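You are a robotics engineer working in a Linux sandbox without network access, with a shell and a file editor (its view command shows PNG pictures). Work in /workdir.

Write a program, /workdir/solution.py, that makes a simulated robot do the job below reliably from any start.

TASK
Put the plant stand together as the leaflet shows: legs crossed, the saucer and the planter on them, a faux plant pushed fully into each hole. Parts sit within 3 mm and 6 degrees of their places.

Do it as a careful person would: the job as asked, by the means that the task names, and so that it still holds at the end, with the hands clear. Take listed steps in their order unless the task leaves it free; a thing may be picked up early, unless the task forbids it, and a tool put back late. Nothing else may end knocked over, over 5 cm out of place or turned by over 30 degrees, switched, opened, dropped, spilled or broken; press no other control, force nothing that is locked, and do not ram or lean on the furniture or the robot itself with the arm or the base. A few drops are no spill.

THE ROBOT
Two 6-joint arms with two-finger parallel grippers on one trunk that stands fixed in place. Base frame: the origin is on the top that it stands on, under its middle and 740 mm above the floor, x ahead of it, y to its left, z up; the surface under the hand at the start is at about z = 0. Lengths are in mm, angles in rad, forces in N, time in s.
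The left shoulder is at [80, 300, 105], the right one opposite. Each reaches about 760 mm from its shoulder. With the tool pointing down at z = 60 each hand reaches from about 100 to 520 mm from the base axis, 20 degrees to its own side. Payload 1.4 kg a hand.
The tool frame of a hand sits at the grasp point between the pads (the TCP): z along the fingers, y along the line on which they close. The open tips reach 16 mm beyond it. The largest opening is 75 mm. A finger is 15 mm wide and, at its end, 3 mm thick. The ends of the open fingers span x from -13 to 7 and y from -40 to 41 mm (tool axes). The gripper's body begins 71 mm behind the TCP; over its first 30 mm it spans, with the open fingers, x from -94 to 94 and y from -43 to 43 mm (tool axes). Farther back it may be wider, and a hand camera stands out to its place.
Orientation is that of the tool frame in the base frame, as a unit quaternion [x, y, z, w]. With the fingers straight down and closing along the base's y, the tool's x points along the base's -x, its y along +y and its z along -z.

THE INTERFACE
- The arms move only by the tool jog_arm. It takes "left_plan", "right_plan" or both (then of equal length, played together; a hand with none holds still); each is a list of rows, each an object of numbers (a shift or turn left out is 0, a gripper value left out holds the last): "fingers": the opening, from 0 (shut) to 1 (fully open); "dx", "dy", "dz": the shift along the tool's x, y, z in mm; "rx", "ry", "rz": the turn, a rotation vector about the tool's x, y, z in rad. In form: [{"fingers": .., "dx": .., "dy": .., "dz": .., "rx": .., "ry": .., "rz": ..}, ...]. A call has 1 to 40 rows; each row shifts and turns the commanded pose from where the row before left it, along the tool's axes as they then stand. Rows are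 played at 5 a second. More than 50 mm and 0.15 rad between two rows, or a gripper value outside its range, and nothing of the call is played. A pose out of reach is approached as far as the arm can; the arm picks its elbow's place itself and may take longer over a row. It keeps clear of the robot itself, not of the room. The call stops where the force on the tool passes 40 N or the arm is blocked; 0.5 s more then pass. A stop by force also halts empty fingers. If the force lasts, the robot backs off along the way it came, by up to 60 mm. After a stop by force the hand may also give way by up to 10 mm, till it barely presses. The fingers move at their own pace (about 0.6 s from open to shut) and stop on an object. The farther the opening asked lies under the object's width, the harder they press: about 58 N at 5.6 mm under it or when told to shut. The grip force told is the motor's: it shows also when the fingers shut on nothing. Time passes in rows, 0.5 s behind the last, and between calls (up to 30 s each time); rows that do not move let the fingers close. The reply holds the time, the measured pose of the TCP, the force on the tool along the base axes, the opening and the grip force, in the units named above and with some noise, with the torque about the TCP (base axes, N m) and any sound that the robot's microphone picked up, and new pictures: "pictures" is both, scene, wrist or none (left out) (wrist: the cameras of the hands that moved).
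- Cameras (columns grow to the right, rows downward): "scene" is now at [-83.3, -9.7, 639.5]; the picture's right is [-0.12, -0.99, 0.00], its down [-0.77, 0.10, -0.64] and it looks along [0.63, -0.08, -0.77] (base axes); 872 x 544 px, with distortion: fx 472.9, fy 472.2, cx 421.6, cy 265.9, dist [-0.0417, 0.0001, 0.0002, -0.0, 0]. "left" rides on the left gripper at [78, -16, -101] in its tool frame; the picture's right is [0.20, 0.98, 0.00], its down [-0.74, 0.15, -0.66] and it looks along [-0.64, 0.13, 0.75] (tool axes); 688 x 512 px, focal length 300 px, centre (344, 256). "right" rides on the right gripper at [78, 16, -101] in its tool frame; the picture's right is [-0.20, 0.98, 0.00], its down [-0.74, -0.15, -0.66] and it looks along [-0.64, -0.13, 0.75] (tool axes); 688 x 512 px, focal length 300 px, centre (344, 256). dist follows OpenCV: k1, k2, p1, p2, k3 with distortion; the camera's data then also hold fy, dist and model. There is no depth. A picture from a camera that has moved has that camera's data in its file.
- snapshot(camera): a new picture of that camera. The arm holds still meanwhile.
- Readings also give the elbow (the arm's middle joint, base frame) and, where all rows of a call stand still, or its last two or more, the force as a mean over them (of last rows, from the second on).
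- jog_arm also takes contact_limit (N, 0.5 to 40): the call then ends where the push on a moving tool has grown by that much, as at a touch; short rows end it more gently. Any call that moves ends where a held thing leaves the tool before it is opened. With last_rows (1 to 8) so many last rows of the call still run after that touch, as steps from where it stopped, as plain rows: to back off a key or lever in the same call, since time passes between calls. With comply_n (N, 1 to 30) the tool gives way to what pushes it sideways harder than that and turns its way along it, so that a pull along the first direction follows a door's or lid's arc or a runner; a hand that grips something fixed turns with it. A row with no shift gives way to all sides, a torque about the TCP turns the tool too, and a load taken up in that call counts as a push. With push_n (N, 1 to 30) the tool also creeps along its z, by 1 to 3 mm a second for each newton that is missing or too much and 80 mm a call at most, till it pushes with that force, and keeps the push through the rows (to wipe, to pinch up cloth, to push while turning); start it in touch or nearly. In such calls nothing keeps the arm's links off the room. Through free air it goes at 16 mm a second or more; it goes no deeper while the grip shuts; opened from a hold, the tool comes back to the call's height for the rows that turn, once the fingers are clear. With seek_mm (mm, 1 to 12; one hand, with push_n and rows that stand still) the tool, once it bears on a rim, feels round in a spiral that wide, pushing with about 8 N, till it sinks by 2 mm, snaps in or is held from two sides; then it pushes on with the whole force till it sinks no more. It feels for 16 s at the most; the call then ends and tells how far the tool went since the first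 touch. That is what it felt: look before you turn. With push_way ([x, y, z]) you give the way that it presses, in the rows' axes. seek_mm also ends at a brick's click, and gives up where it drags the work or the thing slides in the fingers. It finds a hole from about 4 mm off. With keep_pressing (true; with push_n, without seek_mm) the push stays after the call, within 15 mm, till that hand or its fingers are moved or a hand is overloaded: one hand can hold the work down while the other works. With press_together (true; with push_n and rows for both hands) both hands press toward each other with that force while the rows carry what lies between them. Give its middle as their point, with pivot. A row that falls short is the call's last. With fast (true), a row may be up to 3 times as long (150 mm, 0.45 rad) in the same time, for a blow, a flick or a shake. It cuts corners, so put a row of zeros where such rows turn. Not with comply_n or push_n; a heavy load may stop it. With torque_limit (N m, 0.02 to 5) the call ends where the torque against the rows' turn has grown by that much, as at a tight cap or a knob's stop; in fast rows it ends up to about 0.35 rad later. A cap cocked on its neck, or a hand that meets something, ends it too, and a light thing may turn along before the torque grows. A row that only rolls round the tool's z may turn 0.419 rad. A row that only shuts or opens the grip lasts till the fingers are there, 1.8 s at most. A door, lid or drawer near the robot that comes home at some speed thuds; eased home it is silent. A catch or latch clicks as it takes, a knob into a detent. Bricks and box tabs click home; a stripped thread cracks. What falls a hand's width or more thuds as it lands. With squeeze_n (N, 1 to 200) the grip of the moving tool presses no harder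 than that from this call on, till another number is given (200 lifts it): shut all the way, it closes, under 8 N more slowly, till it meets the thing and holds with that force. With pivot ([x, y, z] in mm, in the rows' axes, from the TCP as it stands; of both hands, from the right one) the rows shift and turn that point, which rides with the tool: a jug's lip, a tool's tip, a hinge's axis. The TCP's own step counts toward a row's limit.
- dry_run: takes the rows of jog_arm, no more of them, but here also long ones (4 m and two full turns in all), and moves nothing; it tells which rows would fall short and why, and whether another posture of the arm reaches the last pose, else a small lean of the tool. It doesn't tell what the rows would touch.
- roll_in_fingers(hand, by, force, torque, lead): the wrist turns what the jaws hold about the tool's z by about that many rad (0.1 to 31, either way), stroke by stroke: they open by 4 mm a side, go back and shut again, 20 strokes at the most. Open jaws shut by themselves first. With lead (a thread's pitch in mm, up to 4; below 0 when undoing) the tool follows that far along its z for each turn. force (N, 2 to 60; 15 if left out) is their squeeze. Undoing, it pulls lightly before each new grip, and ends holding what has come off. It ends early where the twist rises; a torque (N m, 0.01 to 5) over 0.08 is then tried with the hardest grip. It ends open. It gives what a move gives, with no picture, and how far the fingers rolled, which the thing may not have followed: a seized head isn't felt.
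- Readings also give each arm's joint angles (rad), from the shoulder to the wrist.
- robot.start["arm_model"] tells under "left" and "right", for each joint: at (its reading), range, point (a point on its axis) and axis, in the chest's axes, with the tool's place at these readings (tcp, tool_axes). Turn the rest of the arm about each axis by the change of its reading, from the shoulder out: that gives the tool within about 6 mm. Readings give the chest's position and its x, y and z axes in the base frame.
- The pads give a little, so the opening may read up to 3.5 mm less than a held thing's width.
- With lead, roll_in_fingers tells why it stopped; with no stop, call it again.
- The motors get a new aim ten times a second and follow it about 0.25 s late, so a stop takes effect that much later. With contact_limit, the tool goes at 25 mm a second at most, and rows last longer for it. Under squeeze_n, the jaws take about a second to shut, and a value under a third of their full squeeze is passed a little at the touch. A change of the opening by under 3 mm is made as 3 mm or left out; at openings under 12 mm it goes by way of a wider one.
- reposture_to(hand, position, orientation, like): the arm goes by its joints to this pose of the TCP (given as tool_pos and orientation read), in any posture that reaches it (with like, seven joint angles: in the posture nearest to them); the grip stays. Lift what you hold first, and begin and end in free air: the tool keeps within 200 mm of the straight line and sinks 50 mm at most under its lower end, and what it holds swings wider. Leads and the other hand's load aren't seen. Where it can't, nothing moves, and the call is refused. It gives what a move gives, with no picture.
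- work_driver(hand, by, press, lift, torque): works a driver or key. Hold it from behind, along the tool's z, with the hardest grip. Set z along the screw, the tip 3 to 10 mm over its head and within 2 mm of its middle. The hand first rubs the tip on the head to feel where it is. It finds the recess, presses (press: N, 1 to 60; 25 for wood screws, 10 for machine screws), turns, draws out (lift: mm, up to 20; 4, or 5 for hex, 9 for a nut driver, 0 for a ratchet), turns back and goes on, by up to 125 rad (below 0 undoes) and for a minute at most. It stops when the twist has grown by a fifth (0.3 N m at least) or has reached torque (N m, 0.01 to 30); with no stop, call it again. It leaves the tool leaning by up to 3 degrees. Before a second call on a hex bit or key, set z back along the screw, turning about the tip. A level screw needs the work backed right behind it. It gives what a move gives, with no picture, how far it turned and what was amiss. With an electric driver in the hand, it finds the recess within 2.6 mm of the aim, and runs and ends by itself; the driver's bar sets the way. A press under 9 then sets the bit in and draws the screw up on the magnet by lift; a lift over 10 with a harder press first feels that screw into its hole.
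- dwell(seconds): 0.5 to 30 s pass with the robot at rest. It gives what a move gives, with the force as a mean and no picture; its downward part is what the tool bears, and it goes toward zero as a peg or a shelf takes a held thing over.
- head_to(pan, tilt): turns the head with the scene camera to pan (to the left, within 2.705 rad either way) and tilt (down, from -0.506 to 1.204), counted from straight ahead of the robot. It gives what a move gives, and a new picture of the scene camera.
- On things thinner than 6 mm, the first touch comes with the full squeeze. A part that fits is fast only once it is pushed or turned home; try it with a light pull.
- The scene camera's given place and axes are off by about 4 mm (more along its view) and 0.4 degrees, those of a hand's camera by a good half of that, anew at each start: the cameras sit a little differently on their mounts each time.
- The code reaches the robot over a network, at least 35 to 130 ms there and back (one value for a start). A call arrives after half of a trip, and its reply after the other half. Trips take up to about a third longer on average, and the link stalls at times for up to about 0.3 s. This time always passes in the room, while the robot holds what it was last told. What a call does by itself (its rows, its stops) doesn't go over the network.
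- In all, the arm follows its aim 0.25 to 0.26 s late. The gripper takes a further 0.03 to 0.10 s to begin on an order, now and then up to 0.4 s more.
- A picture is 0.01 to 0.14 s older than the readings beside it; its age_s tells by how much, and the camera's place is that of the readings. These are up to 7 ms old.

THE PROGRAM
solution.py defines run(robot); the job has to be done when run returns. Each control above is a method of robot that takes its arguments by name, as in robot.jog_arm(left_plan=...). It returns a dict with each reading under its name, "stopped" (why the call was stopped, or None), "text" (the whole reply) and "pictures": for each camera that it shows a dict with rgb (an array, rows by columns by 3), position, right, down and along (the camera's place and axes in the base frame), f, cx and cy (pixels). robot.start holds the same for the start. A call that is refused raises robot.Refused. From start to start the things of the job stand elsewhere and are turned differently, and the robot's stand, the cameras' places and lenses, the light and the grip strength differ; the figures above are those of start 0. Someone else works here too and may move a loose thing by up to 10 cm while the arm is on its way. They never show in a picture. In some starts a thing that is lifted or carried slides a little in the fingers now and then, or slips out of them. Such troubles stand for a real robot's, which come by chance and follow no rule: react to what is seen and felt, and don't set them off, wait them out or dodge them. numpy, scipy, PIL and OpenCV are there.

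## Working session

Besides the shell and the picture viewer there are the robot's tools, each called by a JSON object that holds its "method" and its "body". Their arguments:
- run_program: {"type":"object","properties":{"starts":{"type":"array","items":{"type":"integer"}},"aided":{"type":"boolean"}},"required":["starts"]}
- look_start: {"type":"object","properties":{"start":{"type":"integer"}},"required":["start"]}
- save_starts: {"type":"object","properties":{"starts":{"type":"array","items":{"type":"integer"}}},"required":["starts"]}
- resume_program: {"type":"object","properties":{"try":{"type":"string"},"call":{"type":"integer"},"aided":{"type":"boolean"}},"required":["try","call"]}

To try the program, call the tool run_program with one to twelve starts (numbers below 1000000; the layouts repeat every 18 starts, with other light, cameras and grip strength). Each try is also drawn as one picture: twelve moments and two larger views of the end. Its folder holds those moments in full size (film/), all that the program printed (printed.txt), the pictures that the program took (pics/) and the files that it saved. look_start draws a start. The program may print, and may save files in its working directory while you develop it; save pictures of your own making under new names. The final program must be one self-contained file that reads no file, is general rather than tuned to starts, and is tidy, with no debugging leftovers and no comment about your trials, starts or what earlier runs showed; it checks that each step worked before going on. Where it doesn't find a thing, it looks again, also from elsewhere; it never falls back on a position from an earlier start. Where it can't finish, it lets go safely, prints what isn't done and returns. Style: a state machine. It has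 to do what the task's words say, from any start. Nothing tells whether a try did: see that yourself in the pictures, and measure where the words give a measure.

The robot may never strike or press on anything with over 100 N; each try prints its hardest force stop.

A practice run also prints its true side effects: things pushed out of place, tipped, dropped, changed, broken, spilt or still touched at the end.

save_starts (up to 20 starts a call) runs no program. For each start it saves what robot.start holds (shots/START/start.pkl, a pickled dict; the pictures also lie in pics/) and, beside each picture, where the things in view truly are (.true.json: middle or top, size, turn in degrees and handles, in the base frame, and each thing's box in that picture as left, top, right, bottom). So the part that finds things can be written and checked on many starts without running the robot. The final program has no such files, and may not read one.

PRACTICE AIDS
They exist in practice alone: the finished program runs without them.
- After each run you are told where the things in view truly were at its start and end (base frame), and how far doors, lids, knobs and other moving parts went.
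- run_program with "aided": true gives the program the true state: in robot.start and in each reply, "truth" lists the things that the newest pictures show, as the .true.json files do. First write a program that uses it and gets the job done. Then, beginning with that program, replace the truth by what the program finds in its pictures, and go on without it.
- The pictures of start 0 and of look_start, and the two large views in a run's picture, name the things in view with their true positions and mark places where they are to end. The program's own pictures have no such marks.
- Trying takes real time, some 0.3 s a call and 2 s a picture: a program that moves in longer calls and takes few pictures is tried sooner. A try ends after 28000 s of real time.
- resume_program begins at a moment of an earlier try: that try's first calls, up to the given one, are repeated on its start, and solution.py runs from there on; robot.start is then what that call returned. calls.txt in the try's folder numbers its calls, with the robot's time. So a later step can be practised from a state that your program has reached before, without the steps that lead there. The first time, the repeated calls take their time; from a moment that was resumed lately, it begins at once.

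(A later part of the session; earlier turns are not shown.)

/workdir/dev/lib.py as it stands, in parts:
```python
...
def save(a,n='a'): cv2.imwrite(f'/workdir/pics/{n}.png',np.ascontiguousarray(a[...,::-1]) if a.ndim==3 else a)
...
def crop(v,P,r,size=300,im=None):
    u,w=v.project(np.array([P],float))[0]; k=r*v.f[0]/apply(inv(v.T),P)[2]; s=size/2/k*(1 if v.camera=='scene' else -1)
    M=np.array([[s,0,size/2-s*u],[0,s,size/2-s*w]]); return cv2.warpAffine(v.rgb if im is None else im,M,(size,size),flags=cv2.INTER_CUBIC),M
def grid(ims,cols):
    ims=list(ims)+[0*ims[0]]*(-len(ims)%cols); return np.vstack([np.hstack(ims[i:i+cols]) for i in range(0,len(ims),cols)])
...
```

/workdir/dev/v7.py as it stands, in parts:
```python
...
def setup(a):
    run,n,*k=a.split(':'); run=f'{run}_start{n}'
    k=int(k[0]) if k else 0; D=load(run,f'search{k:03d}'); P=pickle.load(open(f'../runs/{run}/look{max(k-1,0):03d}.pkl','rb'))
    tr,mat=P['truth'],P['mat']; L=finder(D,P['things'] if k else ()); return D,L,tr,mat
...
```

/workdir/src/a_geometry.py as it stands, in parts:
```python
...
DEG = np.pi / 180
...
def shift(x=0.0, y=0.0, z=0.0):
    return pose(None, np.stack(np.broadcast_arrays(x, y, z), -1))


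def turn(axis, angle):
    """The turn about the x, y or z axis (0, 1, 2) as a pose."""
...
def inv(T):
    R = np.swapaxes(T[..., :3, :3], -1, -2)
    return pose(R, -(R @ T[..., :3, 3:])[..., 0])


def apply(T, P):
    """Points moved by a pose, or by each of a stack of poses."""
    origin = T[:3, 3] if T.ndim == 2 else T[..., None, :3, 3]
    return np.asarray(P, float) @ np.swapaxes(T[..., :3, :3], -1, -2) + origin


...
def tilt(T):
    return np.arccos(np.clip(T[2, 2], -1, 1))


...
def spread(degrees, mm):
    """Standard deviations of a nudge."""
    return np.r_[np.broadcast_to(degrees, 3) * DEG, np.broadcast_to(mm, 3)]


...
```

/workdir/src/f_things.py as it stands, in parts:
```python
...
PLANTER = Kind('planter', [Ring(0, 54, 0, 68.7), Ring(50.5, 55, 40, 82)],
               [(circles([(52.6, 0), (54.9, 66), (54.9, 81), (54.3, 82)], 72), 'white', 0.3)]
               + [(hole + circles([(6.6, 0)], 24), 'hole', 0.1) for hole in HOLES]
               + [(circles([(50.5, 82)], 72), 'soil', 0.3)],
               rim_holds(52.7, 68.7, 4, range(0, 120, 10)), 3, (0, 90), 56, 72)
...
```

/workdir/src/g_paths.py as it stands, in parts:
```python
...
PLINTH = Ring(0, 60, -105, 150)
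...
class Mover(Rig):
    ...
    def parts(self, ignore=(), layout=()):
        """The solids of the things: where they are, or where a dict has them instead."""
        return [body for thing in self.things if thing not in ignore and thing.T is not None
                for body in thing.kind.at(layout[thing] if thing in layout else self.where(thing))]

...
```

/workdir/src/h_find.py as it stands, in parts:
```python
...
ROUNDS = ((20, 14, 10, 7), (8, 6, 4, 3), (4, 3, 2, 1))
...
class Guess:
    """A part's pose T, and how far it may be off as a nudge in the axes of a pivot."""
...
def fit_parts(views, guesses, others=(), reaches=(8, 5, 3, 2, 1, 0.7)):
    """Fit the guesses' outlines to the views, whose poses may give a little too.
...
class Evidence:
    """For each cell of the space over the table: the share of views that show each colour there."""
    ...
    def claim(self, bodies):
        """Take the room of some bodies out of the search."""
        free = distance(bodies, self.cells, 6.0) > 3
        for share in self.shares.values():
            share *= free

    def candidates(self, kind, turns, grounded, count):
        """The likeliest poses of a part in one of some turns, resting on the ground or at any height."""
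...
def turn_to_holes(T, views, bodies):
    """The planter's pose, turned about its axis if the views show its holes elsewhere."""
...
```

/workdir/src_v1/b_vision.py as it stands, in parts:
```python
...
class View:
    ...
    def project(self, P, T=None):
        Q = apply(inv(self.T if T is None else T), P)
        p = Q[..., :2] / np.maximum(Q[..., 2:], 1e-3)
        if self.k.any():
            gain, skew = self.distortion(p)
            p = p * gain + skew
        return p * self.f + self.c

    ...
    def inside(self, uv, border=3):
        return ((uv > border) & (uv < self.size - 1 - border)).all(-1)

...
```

```bash
cd /workdir/src; cat k_plans.py m_job.py
```

```text
# ---------------------------------------------------------------- plans

HOVER = 55.0
SAUCER_HEIGHT, PLANTER_HEIGHT, STEM_LENGTH = 65.6, 69.5, 22.0
PASSING, PARKING = 4.0, 9.0


class Planner(Looker):
    """Works out where the parts belong, and with which hand and hold they can get there."""

    def places(self):
        """Each thing's place, given where those under it have come to be."""
        notched, crossing, saucer, planter, *plants = self.things
        joint = lambda thing, planned: apply(thing.T, thing.kind.joint)[:2] if thing.done else planned
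        axes = turn(2, wrap(heading(notched.T) + np.pi / 2, np.pi) if notched.done else 0)
        first = joint(notched, np.zeros(2))
        middle = (first + joint(crossing, first)) / 2
        places = {notched: turn(2, np.pi / 2), crossing: shift(*first) @ axes,
                  saucer: shift(*middle, SAUCER_HEIGHT) @ axes,
                  planter: shift(*(middle + joint(saucer, middle)) / 2, PLANTER_HEIGHT) @ axes}
        pot = PLANTER.nearest(planter.T, axes) if planter.done else places[planter]
        places.update({plant: pot @ shift(*HOLES[plant.hole] - STEM_LENGTH * Z) for plant in plants})
        return places

    def misfit(self, thing):
        """How far a thing is from its place: on the level and in height in mm, and in degrees."""
        kind, T, place = thing.kind, self.where(thing), self.places()[thing]
        offset = apply(T, kind.middle) - apply(place, kind.middle)
        error = gap(kind.nearest(place, T), T)[:3]
        return np.array([norm(offset[:2]), abs(offset[2]), norm(error[:2] if len(kind.turns) > 3 else error) / DEG])

    def engaged(self, thing):
        """Whether a thing has gone in where it belongs, even if not all the way."""
        return (self.misfit(thing) < [7, 8 if thing.kind is PLANTER else 17, 12]).all()

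    def judge(self):
        """Tell which parts are in place, from the bottom up. One that bears another is left as it is."""
        for k, thing in enumerate(self.things):
            covered = k < 3 and self.engaged(self.things[k + 1])
            if k == 0:
                fits = covered or (self.misfit(thing) < [30, 4, 15]).all() and tilt(thing.T) < 4 * DEG
            else:
                slack = min(1 + 0.4 * thing.done + 0.15 * len(thing.tries[1:]), 1.7)
                fits = self.engaged(thing) and (covered or (self.misfit(thing) < slack * thing.kind.close).all())
            thing.done = fits and not self.holder(thing) and self.due(thing)

    def due(self, thing):
        """Whether all that a thing rests on is in place."""
        return all(part.done for part in self.things[:min(self.things.index(thing), 4)])

    def costs(self, arm, kind, T, grasps, openings, rise, bodies, spare=1.0):
        """The cost of each grasp, in each of the part's like turns, with the part at T.

        The hand has to come and go straight, by rise, with room to spare. What can't be done costs infinity.
        """
        tools = T @ kind.turns @ grasps[:, None]
        costs = np.where(tools[..., 2, 2] < 0.3, 0, np.inf)
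        for height, opening in product((0, rise, 0.5 * rise, 0.2 * rise), np.unique(openings)):
            live = np.isfinite(costs) & (openings == opening)[:, None]
            poses, skin = shift(*height * kind.way_out(T)) @ tools[live], hand_skin(arm.hand, opening)
            Q = arm.model.solve(poses, 3)
            cost, good = np.full(len(Q), np.inf), joint_room(Q) > 0.035 + 0.025 * spare
            good[good] = (poses[good, 2] @ np.c_[skin, np.ones(len(skin))].T).min(1) > TABLE
            room, own = (self.clearance(arm, Q[good], each, opening) for each in (bodies, kind.at(T)))
            cramp = np.exp(-joint_room(Q[good]) / 0.1) + 2 * np.exp(-room / 4) + np.exp(-own / 2)
            cost[good] = np.where((room > 2 * spare) & (own > 3 * spare - 2), cramp, np.inf)
            costs[live] = np.maximum(costs[live], cost)
        return costs

    def picks(self, thing, T, layout=(), spare=1.0):
        """For each arm the costs of taking a thing at T. What was tried before costs more."""
        kind, costs = thing.kind, {}
        for arm in self.arms:
            bodies = self.obstacles(arm, (thing, self.other(arm)), layout)
            costs[arm] = self.costs(arm, kind, T, kind.grasps, kind.openings, HOVER * spare, bodies, spare)
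        for arm, tool in thing.tries:
            apart = (T @ kind.turns @ kind.grasps[:, None] - tool) * [2, 2, 2, 0.02]
            costs[arm] += 3 * np.exp(-(apart**2).sum((2, 3)) / 2)
        return costs

    def puts(self, thing, T, layout=()):
        """For each arm the cost of setting a thing down at T with each grasp."""
        kind, costs = thing.kind, {}
        for arm in self.arms:
            bodies = self.obstacles(arm, (thing, self.other(arm)), layout)
            costs[arm] = self.costs(arm, kind, T, kind.grasps, kind.releases, kind.rise, bodies).min(1) + kind.costs
        return costs

    def best_pick(self, kind, T, picks, puts):
        """The cheapest way to begin: (cost, arm, grasp number, turn number).

        A part goes to its place directly, by way of the other hand, or is first set down elsewhere.
        """
        options, steep = [], 3 * (1 + (T @ kind.turns @ kind.grasps[:, None])[..., 2, 2])
        for arm in self.arms:
            passed = np.where(kind.by_stem, PASSING + kind.costs + puts[self.other(arm)].min(), np.inf)
            parked = PARKING + steep + 3 * kind.by_stem[:, None]
            total = picks[arm] + np.minimum(np.minimum(puts[arm], passed)[:, None], parked)
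            options.append((total.min(), arm, *np.unravel_index(total.argmin(), total.shape)))
        return min(options, key=lambda option: option[0])

    def share_holes(self, pair):
        """Give the succulents their holes and their order so that the first is not in the second's way."""
        picks = {thing: self.picks(thing, thing.T, spare=0.7) for thing in pair}
        holes, options = {thing.hole: self.places()[thing] for thing in pair}, []
        for a, b in permutations(holes):
            puts = self.puts(pair[0], holes[a]), self.puts(pair[1], holes[b], {pair[0]: holes[a]})
            for order in permutations(pair):
                costs = [self.best_pick(SUCCULENT, thing.T, picks[thing], put)[0] for thing, put in zip(order, puts)]
                cost = costs[0] + min(costs[1], 30)
                options.append((cost, order, (a, b)))
        _, order, numbers = min(options, key=lambda option: option[0])
        for thing, number in zip(order, numbers):
            thing.hole = number
        return order[0]

    def outlook(self, thing, T, puts):
        """The cost of bringing a thing from T to its place once all before it are in theirs."""
        layout = self.ahead(thing)
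        others = [body for other in layout for body in other.kind.at(layout[other])]
        if distance(others, apply(T, thing.kind.skin)).min() < 8:
            return np.inf
        return self.best_pick(thing.kind, T, self.picks(thing, T, layout), puts)[0]

    def ahead(self, thing):
        """The places of the things that go in before a thing."""
        places = self.places()
        return {other: places[other] for other in self.things[:self.things.index(thing)]}

    def in_the_way(self, thing):
        """Whether a loose thing near the stand's place has to be moved before the stand grows."""
        if self.engaged(thing) or norm(apply(thing.T, thing.kind.skin)[:, :2]).min() > 130:
            return False
        layout = self.ahead(thing)
        return self.outlook(thing, thing.T, self.puts(thing, self.places()[thing], layout)) > PARKING

    def aim(self, arm, goal, rise, spare):
        """The cost and the tool pose for setting what an arm holds down at a goal."""
        thing, kind = arm.held, arm.held.kind
        bodies = self.obstacles(arm, (self.other(arm),))
        costs = self.costs(arm, kind, goal, inv(thing.T)[None], kind.releases[[thing.hold]], rise, bodies, spare)[0]
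        tools = goal @ kind.turns @ inv(thing.T)
        costs += np.nan_to_num(norm((arm.model.solve(tools) - arm.q) * EFFORT)) / 600
        return costs.min(), tools[costs.argmin()]

    def parking(self, arm):
        """A tool pose that sets the held thing down on a free spot from which it goes on well."""
        thing, kind = arm.held, arm.held.kind
        layout, options = self.ahead(thing), []
        puts = self.puts(thing, self.places()[thing], layout)
        taken = (self.fixtures + self.parts([thing]) + self.parts([thing], layout)
                 + [(PLINTH, each.model.root) for each in self.arms])
        lying = pose(None if kind in (SAUCER, PLANTER) else thing.last_rest[:3, :3]) @ shift(*-kind.middle)
        for _ in range(1500):
            T = shift(*self.random.uniform([-250, -380], [130, 380])) @ turn(2, self.random.uniform(-np.pi, np.pi))
            T = kind.grounded(T @ lying)
            P = apply(T, kind.skin)
            inside = (BOARD - abs(P[:, :2])).min(1)
            if ((inside.min() > 10 or inside.max() < -20 and len(options) % 4 == 3)
                    and norm(P[:, :2]).min() > 110 and distance(taken, P, 30.0).min() > 28):
                cost, tool = self.aim(arm, T, HOVER, 0.3)
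                if np.isfinite(cost):
                    options.append((cost + min(self.outlook(thing, T, puts), 30), tool))
            if len(options) > 40 or len(options) > 8 and min(cost for cost, _ in options) < PASSING:
                break
        return min(options, key=lambda option: option[0])[1] if options else thing.last_rest @ inv(thing.T)

    def meeting(self, giver):
        """A posture in which to hold a plant out to the other hand, with the grasp and turn for that hand."""
        thing, kind, taker = giver.held, giver.held.kind, self.other(giver)
        puts = self.puts(thing, self.places()[thing])[taker]
        holds = np.flatnonzero(np.isfinite(puts))
        uniform = lambda *limits: self.random.uniform(*limits, 3000)
        T = (self.base @ shift(uniform(160, 420), uniform(-200, 200), uniform(110, 280))
             @ turn(2, SIDE[taker.hand] * uniform(0.6, 2.5)) @ turn(1, uniform(0.4, 1.5)) @ turn(2, uniform(-np.pi, np.pi)))
        Q = giver.model.solve(T @ inv(thing.T), 3)
        cost = norm((Q - giver.q) * EFFORT) / 600 + T[:, 2, 3] / 150 + 3 * np.exp(-joint_room(Q) / 0.2)
        order = np.argsort(cost)[:150]
        away = giver.model.solve(T[order] @ shift(z=-HOVER) @ inv(thing.T), 3)
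        order = order[np.minimum(joint_room(Q[order]), joint_room(away)) > 0.1]
        order = order[self.room(giver, Q[order], self.obstacles(giver, (taker,))) > MARGIN + 8]
        best = (np.inf,)
        for k in order[:40] if len(holds) else ():
            bodies = self.obstacles(taker, (thing, giver)) + arm_bodies(giver, Q[k])
            total = self.costs(taker, kind, T[k], kind.grasps[holds], kind.openings[holds], HOVER, bodies)
            total += puts[holds, None] + cost[k]
            if total.min() < best[0]:
                hold, spin = np.unravel_index(total.argmin(), total.shape)
                best = total.min(), Q[k], holds[hold], spin
        if np.isinf(best[0]):
            raise Trouble(f'there is no way to hand the {kind.name} over')
        return best[1:]
# ---------------------------------------------------------------- the job

class Builder(Planner):
    """The job as a state machine: each state takes one step, checks it and returns the next."""

    def __init__(self, robot):
        super().__init__(robot, place_board(robot.start['pictures']['scene']), robot.start)
        self.calibrated = False
        self.surveys = self.seatings = 0
        self.arm = self.thing = self.hold = self.grasp = self.height = None

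    def run(self):
        state, troubles = self.start, 0
        while state:
            try:
                state = state()
            except (Trouble, self.robot.Refused, np.linalg.LinAlgError) as trouble:
                print(f'{state.__name__}: {trouble}')
                troubles += 1
                state = None if state == self.finish else self.recover if troubles < 30 else self.finish
        missing = [thing.kind.name for thing in self.things if not thing.done]
        print('Not in place: ' + ', '.join(missing) if missing else 'The plant stand is put together.')

    def start(self):
        """Lift both hands from where they start, which may be close above a part."""
        for arm in self.arms:
            poses = [tool_pose(arm.T[:3, 3] + up * Z, heading(self.base), lean)
                     for up, lean in ((20, 0), (60, 0.25), (110, 0.45))]
            self.follow(arm, arm.model.solve(np.array(poses)), 20)
            self.anchor(arm)
        return self.learn

    def learn(self):
        """Calibrate both arms on the board's grid, and find the parts in the same pictures."""
        views = []
        for arm in self.arms:
            self.rest(self.other(arm))
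            self.rest(arm)
            views += self.calibrate(arm)
        self.calibrated = True
        self.rest(self.arms[1])
        self.locate(views + self.look([]))
        return self.choose

    def survey(self):
        """Look for what is lost: first round where it was, then everywhere, each time from new places."""
        self.surveys += 1
        if self.surveys > 4:
            return self.finish
        last, views = self.lost()[0].last_rest, []
        for arm in self.arms:
            self.rest(arm)
        for arm in self.arms:
            spots = np.array(list(product((-210, -70, 70), SIDE[arm.hand] * np.array([40, 200, 360]))))
            spots = spots + self.random.normal(0, 35, spots.shape)
            if self.surveys == 1 and last is not None:
                spots = last[:2, 3] + circles([(45, 0)], 3)[:, :2]
            for k, _ in enumerate(self.tour(arm, () if arm.held else spots)):
                views += self.look([arm], k == 2)
            self.rest(arm)
        views += self.look([])
        self.update(views)
        self.locate(views)
        return self.choose

    def choose(self):
        """Pick the next part in the leaflet's order, and the hand and the grasp for it."""
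        if self.lost():
            return self.survey
        self.surveys = 0
        self.judge()
        for arm in self.arms:
            if arm.held:
                self.arm, self.thing = arm, arm.held
                return self.decide
        todo = [thing for thing in self.things if not thing.done]
        if not todo:
            return self.finish
        thing = todo[0]
        loose = [thing for thing in todo if thing.kind is SUCCULENT and not self.engaged(thing)]
        if thing.kind is CROSSING:
            thing = next((other for other in todo[1:] if len(other.tries) < 4 and self.in_the_way(other)), thing)
        elif thing in loose and len(loose) == 2:
            thing = self.share_holes(loose)
        puts = self.puts(thing, self.places()[thing]) if self.due(thing) else dict.fromkeys(self.arms, np.inf * thing.kind.widths)
        for spare in (1, 0.65, 0.35):
            cost, self.arm, self.hold, spin = self.best_pick(thing.kind, thing.T, self.picks(thing, thing.T, (), spare), puts)
            if cost < PARKING or np.isfinite(cost) and not self.due(thing):
                break
        if np.isinf(cost) or len(thing.tries) >= 10:
            return self.finish
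        self.thing, self.grasp, self.height = thing, thing.kind.turns[spin] @ thing.kind.grasps[self.hold], HOVER * spare
        thing.tries.append((self.arm, thing.T @ self.grasp))
        return self.approach

    def approach(self):
        """Come down to the grasp, looking on the way whether the part is still there."""
        arm, thing = self.arm, self.thing
        if not self.other(arm).held:
            self.rest(self.other(arm))
        goal = planned = self.where(thing) @ self.grasp
        away = lambda length: shift(*length * thing.kind.way_out(self.where(thing))) @ goal
        self.grip(arm, thing.kind.openings[self.hold])
        self.travel(arm, arm.model.solve(away(self.height)))
        for height in (0.5 * self.height, 0):
            self.observe([arm], thing)
            goal = self.where(thing) @ self.grasp
            Q = arm.model.solve(goal[None])
            if (norm(gap(planned, goal)[3:]) > 12 or joint_room(Q) < 0
                    or self.room(arm, Q, self.obstacles(arm, (thing, self.other(arm)))) < 0):
                raise Trouble(f'the {thing.kind.name} has moved')
            if not height:
                self.settle(arm, away(0.5 * self.height), allowed=spread(1.5, [1, 1, 5]), tries=4)
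            self.glide(arm, away(height))
        if norm(self.settle(arm, goal, allowed=spread(1.5, 1), tries=5)[3:]) > 4:
            raise Trouble(f'the hand does not get to the {thing.kind.name}')
        return self.take_hold

    def take_hold(self):
        """Shut the fingers, check their width, and lift the part or take it from the other hand."""
        arm, thing, kind = self.arm, self.thing, self.thing.kind
        giver, engaged, width = self.holder(thing), self.engaged(thing), kind.widths[self.hold]
        self.grip(arm, 0, kind.squeeze)
        if arm.width < EMPTY or abs(arm.width - width) > 6 + width / 15:
            self.grip(arm, kind.openings[self.hold])
            raise Trouble(f'the fingers missed the {kind.name}')
        thing.last_rest = thing.last_rest if giver else thing.T
        arm.held, thing.T, thing.done, self.seatings = thing, inv(self.grasp), False, 0
        if giver:
            giver.held = None
            self.grip(giver, kind.openings[thing.hold])
            self.glide(giver, shift(*-HOVER * self.where(thing)[:3, 2]) @ giver.T)
        thing.hold = self.hold
        if engaged:
            self.watch()
            return self.seat
        self.lift(arm, 10 if giver else 25)
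        return self.decide

    def decide(self):
        """See how the part sits in the hand, and whether it can go to its place like that."""
        arm, thing = self.arm, self.thing
        self.update(self.look([arm]), [thing])
        if self.lost():
            return self.survey
        self.rest(self.other(arm))
        if thing.match > FAINT and self.due(thing):
            if np.isfinite(self.aim(arm, self.places()[thing], thing.kind.rise, -0.4)[0]):
                return self.carry
            if thing.kind.by_stem[thing.hold]:
                return self.offer
        return self.park

    def offer(self):
        """Hold a plant out by its stem, for the other hand to take by the head."""
        posture, self.hold, spin = self.meeting(self.arm)
        self.travel(self.arm, posture)
        self.observe([self.arm], self.thing)
        self.arm, self.grasp = self.other(self.arm), self.thing.kind.turns[spin] @ self.thing.kind.grasps[self.hold]
        self.height = HOVER
        return self.approach

    def park(self):
        """Set the part down on a free spot of the board."""
        arm, tool = self.arm, self.parking(self.arm)
        self.travel(arm, arm.model.solve(raised(tool, HOVER)))
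        self.glide(arm, raised(tool, 10))
        self.settle(arm, raised(tool, 10), allowed=spread(2, 3), tries=3)
        self.swing(arm, np.zeros(3), tool[2, 3] - 2 - arm.T[2, 3], False)
        self.let_go(arm, HOVER)
        self.observe([arm], self.thing)
        return self.choose

    def target(self):
        """The tool pose that puts the held part in its place."""
        cost, tool = self.aim(self.arm, self.places()[self.thing], self.thing.kind.rise, -1.2)
        if np.isinf(cost):
            raise Trouble(f'the {self.thing.kind.name} does not get to its place as it is held')
        return tool

    def joint(self):
        """The point of the held part that meets the part below, in the tool frame."""
        return apply(self.thing.T, self.thing.kind.joint)

    def lead_in(self):
        """The tool pose at self.height from which the shoulder alone swings the part in."""
        arm, kind = self.arm, self.thing.kind
        straight = kind.entry - 4 if kind.pushes else 0
        return arm.model.tool(arm.swung(arm.model.solve(raised(self.target(), straight)), self.joint(), self.height - straight))

    def watch(self):
        """Bring the other hand's camera to see the part go in, from across the first one's view."""
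        arm, thing, tool = self.arm, self.thing, self.target()
        postures = arm.model.solve(np.array([raised(tool, share * thing.kind.rise) for share in (0, 0.5, 1)]))
        points = apply(raised(tool, 10) @ thing.T, thing.kind.skin[::len(thing.kind.skin) // 40])
        first = unit(points.mean(0) - (tool @ arm.model.mount)[:3, 3])
        across = lambda T: 2 * (unit(points.mean(0) - T[:, :3, 3]) @ first)**2
        self.viewpoint(self.other(arm), points, (150, 340), (15, 55), across, thing,
                       [body for q in postures for body in arm_bodies(arm, q)])

    def inspect(self):
        """Measure the held part and the one it goes onto with all cameras."""
        k = min(self.things.index(self.thing), 4)
        self.observe([self.arm, self.other(self.arm)], self.thing, *self.things[k - 1:k])

    def carry(self):
        """Bring the part over its place."""
        arm, kind = self.arm, self.thing.kind
        self.skim(arm, self.target())
        self.travel(arm, arm.model.solve(raised(self.target(), kind.rise)))
        self.watch()
        self.height = 1.15 * kind.entry + 6
        self.inspect()
        self.glide(arm, self.lead_in())
        return self.align

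    def align(self):
        """Look and step in turn till the part is lined up."""
        arm, play = self.arm, self.thing.kind.play
        allowed = spread(1.8, [play, play, 4])
        for patience in (1, 1.2, 1.4, 1.7, 2, 3):
            self.inspect()
            goal, point = self.lead_in(), shift(*self.joint())
            error = max(norm((gap(arm.T @ point, goal @ point) / allowed).reshape(2, 3)))
            if error < patience:
                return self.lower
            if error > 8 / play:
                self.glide(arm, goal)
            self.settle(arm, goal, self.joint(), 0.7 * patience * allowed)
        raise Trouble(f'the {self.thing.kind.name} does not line up')

    def lower(self):
        """Swing the part in, a little way at first, and go on only if nothing holds it up."""
        arm, kind, tool, point = self.arm, self.thing.kind, self.target(), self.joint()
        height = lambda: apply(arm.T, point)[2] - apply(tool, point)[2]
        if height() > kind.entry:
            self.swing(arm, point, kind.entry - 9 - height(), False)
            if height() > kind.entry - 4:
                return self.back_off
        if kind.pushes:
            self.glide(arm, raised(tool, -2), 6, False)
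        else:
            self.swing(arm, point, -2.5 - height(), False)
        return self.seat

    def seat(self):
        """Push the part home if it needs that, and see whether it is in its place."""
        arm, thing, kind = self.arm, self.thing, self.thing.kind
        for force in kind.pushes or (0,):
            if force and self.engaged(thing):
                self.press(arm, self.joint(), force)
            self.inspect()
            if self.misfit(thing)[1] < 1.7:
                break
        if self.engaged(thing) and (kind.pushes or self.seatings > 2 or (self.misfit(thing) < [1.1, 2, 3]).all()):
            return self.release
        return self.back_off

    def back_off(self):
        """Raise the part again for another try: just off its seat if it is in, else clear."""
        arm, thing, kind = self.arm, self.thing, self.thing.kind
        self.seatings += 1
        if self.seatings > 6:
            return self.finish
        self.height = 5 if self.engaged(thing) and not kind.pushes else 1.15 * kind.entry + 6
        self.swing(arm, self.joint(), self.height - self.misfit(thing)[1], False)
        return self.align

    def let_go(self, arm, rise):
        thing = arm.held
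        thing.T, arm.held = self.where(thing), None
        self.grip(arm, thing.kind.releases[thing.hold], thing.kind.squeeze)
        self.swing(arm, np.zeros(3), 12)
        self.lift(arm, rise - 12)

    def release(self):
        """Let go, draw back and measure how the part has come to rest."""
        thing = self.thing
        self.let_go(self.arm, thing.kind.rise)
        thing.T = shift(*apply(thing.T, thing.kind.middle)) @ turn(2, heading(thing.T)) @ shift(*-thing.kind.middle)
        self.inspect()
        return self.choose

    def recover(self):
        """After any trouble: note what has slipped out, get clear and take up the thread."""
        self.take(self.robot.dwell(seconds=1))
        for arm in sorted(self.arms, key=lambda arm: bool(arm.held)):
            thing = arm.held
            if thing and arm.width < EMPTY:
                thing.T, thing.last_rest, arm.held = None, self.where(thing), None
            if self.room(arm, arm.q[None], self.obstacles(arm, (self.other(arm),))) < MARGIN:
                self.lift(arm, HOVER)
            if arm.adrift:
                self.anchor(arm)
        return self.choose if self.calibrated else self.learn

    def finish(self):
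        """Set down what is still held, and take the hands away."""
        for arm in self.arms:
            if arm.held:
                drops = np.arange(0, 400, 4.0)
                points = apply(raised(self.where(arm.held), -drops), arm.held.kind.skin)
                touch = distance(GROUND + self.fixtures + self.parts([arm.held]), points).min(1) < 2
                self.glide(arm, raised(arm.T, -drops[touch.argmax()]), 6, False)
                self.let_go(arm, HOVER)
        for arm in self.arms:
            self.rest(arm)
```

```bash
cd /workdir/src; cat d_arm.py g_paths.py; cat ../dev/logrun.py
```

```text
# ---------------------------------------------------------------- arms
# Friction gives each joint a dead band. A joint is moved by commanding it past the band's edge
# and is then left with its command in the band's middle. For a small step the command only
# flicks past the edge, as a joint that is dragged breaks loose with a jump.

FRICTION = np.array([0.65, 1.15, 1.1, 1.3, 1.15, 0.85]) * DEG
STIFFNESS = np.array([80e3, 80e3, 80e3, 10e3, 10e3, 10e3])
SUBSETS = (np.arange(1, 64)[:, None] >> np.arange(6)) & 1
OPENING, EMPTY = 75.0, 1.2


class Trouble(Exception):
    """A step that didn't work out."""


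class Arm:
    """One arm: its readings, its command and what is known of its joints' dead bands."""

    def __init__(self, hand, base, reply):
        self.hand = hand
        self.model = Calibration(hand, base)
        self.bias, self.band = np.zeros(6), FRICTION.copy()
        self.sent = None
        self.adrift = True
        self.held = None
        self.take(reply)

    def take(self, reply):
        value = lambda key: reply[f'{self.hand}_{key}']
        T = from_quaternion(value('orientation'), value('tool_pos'))
        self.read = inverse_kinematics(inv(arm_root(self.hand)) @ T)
        self.width, self.force = value('width'), np.array(value('contact_force'))
        if self.sent is None:
            self.sent = self.read.copy()

    @property
    def q(self):
        return self.model.posture(self.read, self.sent)

    @property
    def T(self):
        return self.model.tool(self.q)

    def jacobian(self, point):
        frames = self.model.frames(self.q)
        axes = np.array([F[:3, axis] for F, axis in zip(frames, AXES)])
        return np.c_[axes, np.cross(axes, [apply(frames[6], point) - F[:3, 3] for F in frames[:6]])].T

    def swung(self, q, point, rise):
        """A posture with its shoulder turned so far that a point of the tool rises by so much."""
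        Q = q + np.outer(np.linspace(0.4, -0.4, 17), np.eye(6)[1])
        heights = apply(self.model.tool(Q), [point])[:, 0, 2]
        return np.r_[q[0], np.interp(heights[8] + rise, heights, Q[:, 1]), q[2:]]

    def drag(self, path, pace):
        """Commands that drag the joints along a path of postures, and the way each goes last."""
        commands, way, last = [self.sent], np.zeros(6), self.q
        for q in path:
            way = np.where(abs(q - last) > 0.15 * DEG, np.sign(q - last), way)
            lead = self.bias + 0.85 * way * self.band
            commands += [last + lead, q + lead] if norm(q - last) > 0.1 else [q + lead]
            last = q
        return rows_through([*commands, commands[-1], commands[-1], last + self.bias], pace), way

    def best_step(self, goal, point, allowed):
        """The joint step toward a goal that does best, given that each moved joint scatters."""
        local = pose(None, point)
        J, error = self.jacobian(point) / allowed[:, None], gap(self.T @ local, goal @ local) / allowed
        K = J * SUBSETS[:, None]
        KT = np.swapaxes(K, 1, 2)
        steps = np.linalg.solve(KT @ K + np.eye(6) / (3 * DEG)**2, KT @ error[:, None])[..., 0]
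        scatter = np.minimum(0.06 * DEG + 0.25 * abs(steps), 0.2 * DEG) * SUBSETS
        return steps[np.argmin(norm(error - steps @ J.T)**2 + scatter**2 @ norm(J.T)**2)]

    def flick(self, step):
        """Commands that move the joints by a small step, and the share of it that each passes on."""
        small = abs(step) < 0.35 * DEG
        share = np.where(small, 0.35, 0.85)
        middle = self.q + self.bias + step
        peak = self.q + self.bias + np.sign(step) * self.band + step / share
        rows = [peak, middle] if small.all() else [peak] + [np.where(small, middle, peak)] * 2 + [middle]
        return rows_through([self.sent, *rows], 45), share

    def learn(self, way, shortfall):
        """Shift the dead bands' edges by what the joints fell short in the way they went."""
        shortfall = np.clip(shortfall, -0.6 * DEG, 0.6 * DEG) * abs(way)
        self.bias = np.clip(self.bias + 0.25 * way * shortfall, -3 * DEG, 3 * DEG)
        self.band = np.clip(self.band + 0.3 * shortfall, 0.5 * FRICTION, 2 * FRICTION)


def rows_through(commands, pace):
    """Joint commands filled in, so that the tool goes about pace mm a row at the most."""
    commands, rows = np.clip(commands, LOW, HIGH), []
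    for a, b in zip(commands, commands[1:]):
        T = chain(np.linspace(a, b, 9))[6]
        moves = np.array([gap(A, B) for A, B in zip(T, T[1:])])
        count = 8 * max(norm(moves[:, 3:]).max(), 320 * norm(moves[:, :3]).max()) / pace
        rows += list(np.linspace(a, b, int(count) + 2)[1:])
    return rows


class Rig:
    """Both arms and the three cameras, in the board's frame."""

    def __init__(self, robot, base, reply):
        self.robot, self.base, self.reply = robot, base, reply
        self.arms = [Arm(hand, base, reply) for hand in SIDE]

    def take(self, reply):
        self.reply = reply
        for arm in self.arms:
            arm.take(reply)

    def play(self, arm, commands, rest=0, first=(), **options):
        """Send an arm a list of joint commands, then some rows of rest."""
        T = chain(np.array([arm.sent, *commands]))[6]
        plan = [dict(zip(('rx', 'ry', 'rz', 'dx', 'dy', 'dz'), gap(np.eye(4), D).tolist())) for D in inv(T[:-1]) @ T[1:]]
        plan += [{} for _ in range(rest)]
        plan[0].update(first)
        for k in range(0, len(plan), 40):
            self.take(self.robot.jog_arm(**{f'{arm.hand}_plan': plan[k:k + 40]}, **options))
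            if self.reply['stopped'] or 'out of reach' in self.reply['text']:
                arm.sent, arm.adrift = arm.read.copy(), True
                raise Trouble(f'the {arm.hand} arm was stopped: {self.reply["stopped"] or "out of reach"}')
        arm.sent = [arm.sent, *commands][-1]

    def anchor(self, arm):
        """Give the arm its own pose as an absolute command, so that the command is known."""
        arm.sent = np.clip(arm.read, LOW + 0.01, HIGH - 0.01)
        T = arm_root(arm.hand) @ chain(arm.sent)[6]
        v = rotvec(T[:3, :3])
        quaternion = np.r_[unit(v) * np.sin(norm(v) / 2), np.cos(norm(v) / 2)]
        self.take(self.robot.reposture_to(hand=arm.hand, position=T[:3, 3].tolist(),
                                          orientation=quaternion.tolist()))
        arm.adrift = False

    def follow(self, arm, path, pace, free=True):
        """Move along a path of postures. free: nothing is touched, so the arm can learn from it."""
        rows, way = arm.drag(path, pace)
        self.play(arm, rows)
        if free:
            arm.learn(way, (path[-1] - arm.q) * way)

    def swing(self, arm, point, rise, free=True):
        """Raise or lower a point of the tool by the shoulder alone: friction keeps the rest as it is."""
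        self.follow(arm, [arm.swung(arm.q, point, rise)], 6, free)

    def press(self, arm, point, force):
        """Press down with a point of the tool, and slacken again."""
        for share in (0.5, 1, 1, 0):
            torque = arm.jacobian(point)[5] * -force * share
            self.play(arm, rows_through([arm.sent, arm.q + arm.bias + torque / STIFFNESS], 10), 1)

    def settle(self, arm, goal, point=np.zeros(3), allowed=spread(1, 1), tries=8):
        """Step till a point of the tool is as near its goal as allowed. Returns the error."""
        local = pose(None, point)
        for left in range(tries, -1, -1):
            error = gap(arm.T @ local, goal @ local)
            if not left or max(norm((error / allowed).reshape(2, 3))) < 1:
                return error
            before, step = arm.q, arm.best_step(goal, point, allowed)
            rows, share = arm.flick(step)
            self.play(arm, rows)
            arm.learn(np.sign(step), (step - (arm.q - before)) * np.sign(step) / share)

    def grip(self, arm, width, force=200):
        self.play(arm, [], 8, {'fingers': float(np.clip(width / OPENING, 0, 1))}, squeeze_n=force)


# ---------------------------------------------------------------- paths

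EFFORT = np.array([450.0, 400, 350, 200, 150, 90])
MARGIN = 14.0
PLINTH = Ring(0, 60, -105, 150)
UNKNOWN = (box((-330, 200), (-500, 420), (-50, 150)), shift())


def line(A, B, pitch=8.0):
    """Poses along the straight way from A to B."""
    x = gap(A, B)
    count = int(max(norm(x[3:]), 150 * norm(x[:3])) / pitch) + 1
    return np.array([nudge(A, x * (k + 1) / count) for k in range(count)])


def raised(T, height):
    return shift(z=height) @ T


def resting(arm):
    """The posture with the arm raised and drawn back, out of the way."""
    return np.array([0.1 * SIDE[arm.hand], -0.45, -0.1, -0.25, 0, 0])


class Mover(Rig):
    """Moves the arms clear of everything that is known."""

    def __init__(self, robot, base, reply):
        super().__init__(robot, base, reply)
        self.fixtures = fixtures(base)
        self.things = [Thing(NOTCHED), Thing(CROSSING), Thing(SAUCER), Thing(PLANTER),
                       Thing(SUCCULENT, 1), Thing(SUCCULENT, 2), Thing(CACTUS, 0)]
        self.random = np.random.default_rng(0)

    def other(self, arm):
        return self.arms[arm is self.arms[0]]

    def holder(self, thing):
        return next((arm for arm in self.arms if arm.held is thing), None)

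    def where(self, thing):
        arm = self.holder(thing)
        return arm.T @ thing.T if arm else thing.T

    def lost(self):
        return [thing for thing in self.things if thing.T is None]

    def parts(self, ignore=(), layout=()):
        """The solids of the things: where they are, or where a dict has them instead."""
        return [body for thing in self.things if thing not in ignore and thing.T is not None
                for body in thing.kind.at(layout[thing] if thing in layout else self.where(thing))]

    def obstacles(self, arm, ignore=(), layout=()):
        """All that an arm must keep clear of. While a thing is lost, that is all the room it might take.

        Where the other arm is to be ignored, it counts as resting.
        """
        other = self.other(arm)
        return (GROUND + self.fixtures + [(LIMBS[0][1], arm.model.root), (PLINTH, other.model.root)]
                + [UNKNOWN] * bool(self.lost()) + self.parts((arm.held, *ignore), layout)
                + arm_bodies(other, resting(other) if other in ignore else None))

    def clearance(self, arm, Q, bodies, width=None, load=None):
        """How near the arm, with the points of a load on its tool, comes to anything in each posture."""
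        if not 0 < len(Q) <= 80:
            return np.concatenate([[]] + [self.clearance(arm, Q[k:k + 80], bodies, width, load) for k in range(0, len(Q), 80)])
        frames = arm.model.frames(Q)
        skin = hand_skin(arm.hand, arm.width if width is None else width)
        hand = apply(frames[6], skin if load is None else np.r_[skin, load])
        limbs = np.concatenate([apply(frames[i], P) for i, P in LIMB_SKINS], 1)
        upper_arm = [(solid, shift()) for i, solid in LIMBS if i == 1]
        return np.min([distance(bodies, hand).min(1), distance(bodies, limbs).min(1),
                       distance(upper_arm, apply(inv(frames[1]) @ frames[6], skin[::3]), 45.0).min(1) - 20], 0)

    def room(self, arm, Q, bodies):
        """The clearance of the arm as it is now, with what it holds."""
        load = apply(arm.held.T, arm.held.kind.skin) if arm.held else None
        return self.clearance(arm, Q, bodies, load=load)

    def corners(self, arm, goal):
        """Postures straight above both ends of the way to a goal, a little over the higher one."""
        ends = arm.model.tool(np.array([arm.q, goal]))
        rises = ends[:, 2, 3].max() - ends[:, 2, 3]
        return arm.model.solve(np.concatenate([raised(ends, rises + more) for more in (3, 15, 40)]))

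    def detours(self, arm, goal, count):
        """Random postures above and beside the direct way to a goal."""
        normal = lambda size: self.random.normal(0, size, count)
        share = self.random.uniform(-0.3, 1.3, (count, 1)).clip(0, 1)
        T = arm.model.tool(arm.q + share * (goal - arm.q))
        loose = arm.held is None or arm.held.kind not in (PLANTER, SAUCER)
        offset = shift(normal(70), normal(70), abs(normal(110)))
        return arm.model.solve(offset @ pose(None, T[:, :3, 3]) @ turn(2, normal(0.4)) @ pose(T[:, :3, :3])
                               @ turn(1, normal(0.5 if loose else 0.1)))

    def route(self, arm, goal):
        """Postures that lead to a goal posture: a lazily checked roadmap."""
        bodies = self.obstacles(arm)
        ends = self.room(arm, np.array([arm.q, goal]), bodies)
        for count in (0, 150, 600, 2000):
            via = self.detours(arm, goal, count) if count else self.corners(arm, goal)
            via = via[joint_room(via) > 0.03]
            via = via[self.room(arm, via, bodies) > MARGIN][:max(count // 10, 6)]
            nodes = np.r_[[arm.q, goal], via]
            lengths, checked = norm((nodes[:, None] - nodes) * EFFORT) + 40, set()
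            for _ in range(250):
                way, previous = [1], dijkstra(lengths, indices=0, return_predecessors=True)[1]
                while way[0] > 0:
                    way.insert(0, previous[way[0]])
                if way[0] < 0:
                    break
                for i, j in zip(way, way[1:]):
                    if (i, j) not in checked:
                        Q = np.linspace(nodes[i], nodes[j], int(lengths[i, j] / 12))
                        needed = np.min([end - 1.5 + norm((Q - q) * EFFORT) / 8 for end, q in zip(ends, nodes)], 0)
                        if (self.room(arm, Q, bodies) < np.minimum(needed, MARGIN)).any():
                            lengths[i, j] = lengths[j, i] = np.inf
                            break
                        checked.add((i, j))
                else:
                    return nodes[way[1:]]
        raise Trouble(f'no free way for the {arm.hand} arm')

    def travel(self, arm, goal):
        if np.isnan(goal).any():
            raise Trouble(f'the {arm.hand} arm does not reach there')
        self.follow(arm, self.route(arm, goal), 25 if arm.held else 35)

    def glide(self, arm, goal, pace=12, free=True):
        """Move the tool straight to a pose."""
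        Q = arm.model.solve(line(arm.T, goal))
        if joint_room(Q).min() < -0.03:
            raise Trouble(f'the {arm.hand} arm cannot go straight there')
        self.follow(arm, Q.clip(LOW, HIGH), pace, free)

    def skim(self, arm, goal):
        """Carry a thing low over the table toward a tool pose at the stand, as far as that way is free."""
        load = apply(arm.held.T, arm.held.kind.skin)
        poses = line(arm.T, raised(goal, apply(arm.T, load)[:, 2].min() - apply(goal, load)[:, 2].min()))
        Q = arm.model.solve(poses)
        free = (joint_room(Q) > 0.1) & (norm(apply(poses, load)[..., :2]).min(1) > 105)
        free[free] = self.room(arm, Q[free], self.obstacles(arm)) > MARGIN
        if free[:3].all():
            self.follow(arm, Q[np.minimum.accumulate(free)], 20)

    def lift(self, arm, height):
        """Raise the tool: straight up as far as the joints allow, then by the shoulder."""
        Q = arm.model.solve(line(arm.T, raised(arm.T, height)))
        Q = np.r_[[arm.q], Q[np.minimum.accumulate(joint_room(Q)) > 0.02]]
        left = arm.T[2, 3] + height - arm.model.tool(Q[-1])[2, 3]
        self.follow(arm, [*Q, arm.swung(Q[-1], np.zeros(3), left)], 12, not arm.adrift)

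    def rest(self, arm):
        if norm((arm.q - resting(arm)) * EFFORT) > 40:
            self.travel(arm, resting(arm))
        if not arm.held and arm.width < OPENING - 5:
            self.grip(arm, OPENING)

    def viewpoint(self, arm, points, span, elevation, score, subject=None, avoid=()):
        """Go where the hand's camera sees some points of a subject well. Tells whether there is such a place."""
        uniform = lambda *limits: self.random.uniform(*limits, 4000)
        around, high, far = uniform(-np.pi, np.pi), uniform(*elevation) * DEG, uniform(*span)
        camera = (shift(*points.mean(0)) @ turn(2, around) @ turn(1, high - np.pi / 2) @ shift(z=far) @ DOWN
                  @ turn(2, uniform(-np.pi, np.pi)) @ turn(0, -uniform(0.1, 0.4)) @ turn(1, uniform(-0.2, 0.2)))
        Q = arm.model.solve(camera @ inv(arm.model.mount), 3)
        cost = norm((Q - arm.q) * EFFORT) / 400 + far / 100 + score(camera)
        order, free = np.argsort(cost), []
        order = order[joint_room(Q[order]) > 0.08]
        bodies = self.obstacles(arm) + list(avoid)
        while len(order) and len(free) < 20:
            batch, order = order[:40], order[40:]
            free += list(batch[self.room(arm, Q[batch], bodies) > MARGIN + 8])
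        screens = self.fixtures + self.parts([subject]) + arm_bodies(self.other(arm)) + list(avoid)
        for k in free:
            fingers = [body for body in arm_bodies(arm, Q[k]) if body[0] is not CAMERA_CASE]
            cost[k] += 8 * hidden(screens + fingers, camera[k, :3, 3], points).mean()
        if free:
            self.travel(arm, Q[min(free, key=cost.item)])
        return bool(free)
import pickle,time,traceback
np.set_printoptions(precision=1,suppress=True,linewidth=170)
SOLIDS=[s for _,s in LIMBS]+[s for s,_ in hand_bodies('left',10)]
def pack(v): return dict(camera=v.camera,rgb=v.rgb,T=v.T,f=v.f,c=v.c,k=v.k,doubt=v.doubt,robot=[(SOLIDS.index(s),T) for s,T in v.robot])
KINDS={'notched leg frame':(NOTCHED,62.5),'crossing leg frame':(CROSSING,62.5),'gilt saucer':(SAUCER,8),'white planter':(PLANTER,41),'faux cactus':(CACTUS,49),'faux succulent':(SUCCULENT,28.5)}
HALF={k:h for k,h in KINDS.values()}
OUT=open('log.txt','w')
def say(*a): print(*a,file=OUT,flush=True)
class Spy:
    def __init__(s,r): s.r=r; s.start=r.start; s.Refused=r.Refused; s.truth={}; s.mat=None; s.clock=0; s.n=0
    def __getattr__(s,name):
        def call(**k):
            r=getattr(s.r,name)(**k); s.n+=1; s.clock=r.get('clock',s.clock)
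            if r.get('stopped') or 'out of reach' in r['text'] or 'sound' in r['text'].lower() or 'heard' in r['text'].lower(): say('   REPLY',s.n,[l for l in r['text'].split('\n') if not l.startswith(('left_','right_','chest','head'))])
            T=r.get('truth')
            if T and r.get('pictures'):
                T=T['things'] if isinstance(T,dict) else T
                for t in T:
                    if 'board' in t['name']: s.mat=np.r_[t['centre'][:2],6]
                s.truth=(s.truth if name=='snapshot' and s.prev=='pic' else [])+[t for t in T if t['name'] in KINDS]
            s.prev='pic' if r.get('pictures') and name!='snapshot' else ''
            return r
        return call
class Logged(Builder):
    count=0
    def true(s,t):
        if s.robot.mat is None or t.T is None: return ''
        c=apply(s.where(t),[0,0,HALF[t.kind]]); c2=[u for u in s.robot.truth if KINDS[u['name']][0] is t.kind]
        if not c2: return ''
        u=min(c2,key=lambda u:norm(u['centre']-s.robot.mat-c)); d=c-(u['centre']-s.robot.mat)
        return f" err{d} yaw{wrap(heading(s.where(t))-(u['yaw']+90*(t.kind is PLANTER))*DEG,2*np.pi/len(t.kind.turns))/DEG*(len(t.kind.turns)<4):.0f} t{u['tilt']}"
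    def update(s,views,needed=()):
        rec=dict(views=[pack(v) for v in views],things=[(t.kind.name,None if t.T is None else s.where(t),t.done,s.holder(t) and s.holder(t).hand,t in needed) for t in s.things],tools=[a.T for a in s.arms],blues=s.blues,base=s.base,truth=s.robot.truth,mat=s.robot.mat)
        pickle.dump(rec,open(f'look{s.count:03d}.pkl','wb')); s.count+=1
        super().update(views,needed)
        say(f'  look{s.count-1} call{s.robot.n}',''.join(v.camera[0]+('' if v.doubt[3]<2 else '?') for v in views),' '.join('--' if t.T is None else f'{t.match*100:.0f}' for t in s.things),
            ' | '.join(f'{t.kind.name[:4]} {apply(s.where(t),[0,0,HALF[t.kind]])} t{tilt(s.where(t))/DEG:.1f}{s.true(t)}' for t in needed if t.T is not None))
    def locate(s,views):
        pickle.dump(dict(views=[pack(v) for v in views],blues=s.blues,base=s.base),open(f'search{s.count:03d}.pkl','wb'))
        lost=s.lost(); super().locate(views)
        say('  located',' | '.join(f'{t.kind.name[:4]} '+('--' if t.T is None else f'{apply(t.T,[0,0,HALF[t.kind]])} t{tilt(t.T)/DEG:.0f}') for t in lost))
    def settle(s,arm,goal,point=np.zeros(3),allowed=spread(1,1),tries=8):
        n=s.robot.n; e0=gap(arm.T@shift(*point),goal@shift(*point))/spread(1,1); e=super().settle(arm,goal,point,allowed,tries)
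        say('  settle',e0,s.robot.n-n,e/spread(1,1)); return e
    def press(s,arm,point,force):
        T=arm.T@shift(*point); super().press(arm,point,force); say('  press',force,gap(T,arm.T@shift(*point))/spread(1,1))
def traced(name):
    def state(s):
        t=s.thing
        say(f'{name} {s.robot.clock:.0f}s call{s.robot.n}',*((t.kind.name[:4],s.arm.hand[0],f'w{s.arm.width}',s.misfit(t) if t.T is not None and name in('lower','seat','back_off','release','choose','align') and not s.lost() else '') if t else ()))
        try: return getattr(Builder,name)(s)
        except Exception as e: say('  TROUBLE',repr(e)); raise
    state.__name__=name; return state
for name in 'start learn survey choose approach take_hold decide offer park carry align lower seat back_off release recover finish'.split(): setattr(Logged,name,traced(name))
def run(robot):
    b=Logged(Spy(robot))
    try: b.run()
    except Exception: traceback.print_exc(); say(traceback.format_exc())
    say('END',b.robot.clock,[(t.kind.name[:4],b.misfit(t)) for t in b.things] if not b.lost() else '')
```

```bash
cd /workdir/dev; export OMP_NUM_THREADS=1 OPENBLAS_NUM_THREADS=1; rm -f ../pics/a.png; cat > t6.py <<'E'
from v7 import *
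ims=[]
for a in ('023:3:20','023:3:21'):
    D,L,tr,mat=setup(a); V=D['V']; c=np.array([-2,1,133.])
    for v in V:
        if v.inside(v.project(c[None]),-30)[0] and apply(inv(v.T),c)[2]>0: ims.append(crop(v,c,110,220)[0])
    print(len(ims))
    ev=Evidence(V,L.fixtures+L.parts()); ev.claim(L.parts()+[(PLINTH,arm.model.root) for arm in L.arms]); kind=PLANTER
    around = lambda step, folds=1: np.arange(0, 360 / folds, step) * DEG
    tilted = np.concatenate([turn(2, around(22 / max(np.sin(angle), 0.01))) @ turn(0, angle) for angle in around(20)[:10]])
    for T in ev.candidates(kind,tilted,False,14):
        s=f'{apply(T,kind.middle)} t{tilt(T)/DEG:.0f}'
        for reaches in ROUNDS:
            T=turn_to_holes(T,V,L.fixtures+L.parts())
            g=Guess(kind,T,shift(*apply(T,kind.middle)),spread(14,[8,8,8])); fit_parts(V,[g],L.fixtures+L.parts(),reaches); T=g.T
        print(s,f' -> {apply(T,kind.middle)} t{tilt(T)/DEG:.0f} {T[:3,2]} m{g.match:.2f}')
save(grid(ims,6))
E
python t6.py
```

```text
9
[ 200. -150.  130.] t160  -> [ 189.5  -147.4   121.32] t164 [-0.23  0.14 -0.96] m0.05
[ 200. -110.  135.] t0  -> [ 182.19 -105.51  128.95] t14 [ 0.01 -0.25  0.97] m0.04
[ 200. -145.  125.] t20  -> [ 200.54 -149.6   117.69] t10 [ 0.16 -0.07  0.98] m0.03
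[ 210. -160.  120.] t80  -> [ 197.78 -161.57  134.9 ] t92 [-0.99 -0.11 -0.04] m0.05
[ 200. -180.  130.] t20  -> [ 196.62 -182.18  126.35] t12 [0.21 0.02 0.98] m0.02
[ 205. -190.  115.] t160  -> [ 199.94 -185.11  124.62] t172 [-0.02  0.14 -0.99] m0.07
[ 205. -160.  115.] t160  -> [ 212.57 -162.49  118.77] t179 [ 0.   -0.02 -1.  ] m0.06
[ 205. -205.  125.] t20  -> [ 193.52 -201.15  130.68] t11 [-0.15 -0.11  0.98] m0.03
[ 200. -125.  140.] t120  -> [ 210.37 -127.69  140.33] t129 [-0.74 -0.24 -0.63] m0.06
[ 200. -130.  125.] t160  -> [ 195.39 -131.24  121.48] t171 [-0.14  0.07 -0.99] m0.05
[ 205. -100.  125.] t160  -> [198.31 -94.75 124.06] t173 [ 0.12 -0.04 -0.99] m0.03
[ 200. -165.  130.] t40  -> [ 200.43 -168.61  130.07] t42 [ 0.33 -0.59  0.74] m0.07
[ 205. -150.  130.] t140  -> [ 200.16 -145.67  132.24] t145 [ 0.05  0.57 -0.82] m0.08
[ 195. -135.  140.] t120  -> [ 183.58 -126.59  153.37] t126 [-0.2   0.78 -0.59] m0.03
21
[ 200. -200.  140.] t160  -> [ 199.13 -222.35  153.05] t158 [-0.37  0.1  -0.92] m0.06
[ 205. -200.  135.] t20  -> [ 197.13 -214.73  140.27] t22 [-0.33 -0.18  0.93] m0.03
[ 195. -220.  135.] t20  -> [ 190.23 -230.27  136.82] t17 [0.19 0.22 0.96] m0.04
[ 200. -175.  140.] t20  -> [ 198.96 -171.52  145.04] t41 [-0.29  0.58  0.76] m0.03
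[ 195. -180.  145.] t120  -> [ 191.08 -175.81  143.58] t132 [-0.62  0.4  -0.67] m0.03
[ 200. -195.  145.] t40  -> [ 191.03 -197.9   153.97] t24 [ 0.41 -0.02  0.91] m0.06
[ 195. -210.  150.] t120  -> [ 191.97 -232.25  146.92] t115 [-0.89  0.18 -0.41] m0.04
[ 210. -165.  130.] t80  -> [ 212.2  -171.38  126.94] t62 [-0.88  0.    0.47] m0.03
[ 205. -220.  135.] t40  -> [ 209.79 -224.16  130.69] t44 [ 0.21 -0.66  0.72] m0.05
[ 200. -185.  140.] t140  -> [ 195.1  -190.25  146.24] t142 [-0.22 -0.58 -0.78] m0.05
[ 205. -170.  125.] t160  -> [ 201.61 -174.18  125.24] t162 [-0.17  0.27 -0.95] m0.03
[ 185. -195.  140.] t120  -> [ 176.45 -208.88  149.61] t130 [-0.74  0.19 -0.64] m0.06
[ 205. -200.  145.] t120  -> [ 194.7  -200.42  146.14] t132 [-0.16  0.72 -0.67] m0.04
[ 185. -210.  135.] t160  -> [ 203.43 -225.31  133.61] t163 [ 0.23  0.19 -0.95] m0.07
```

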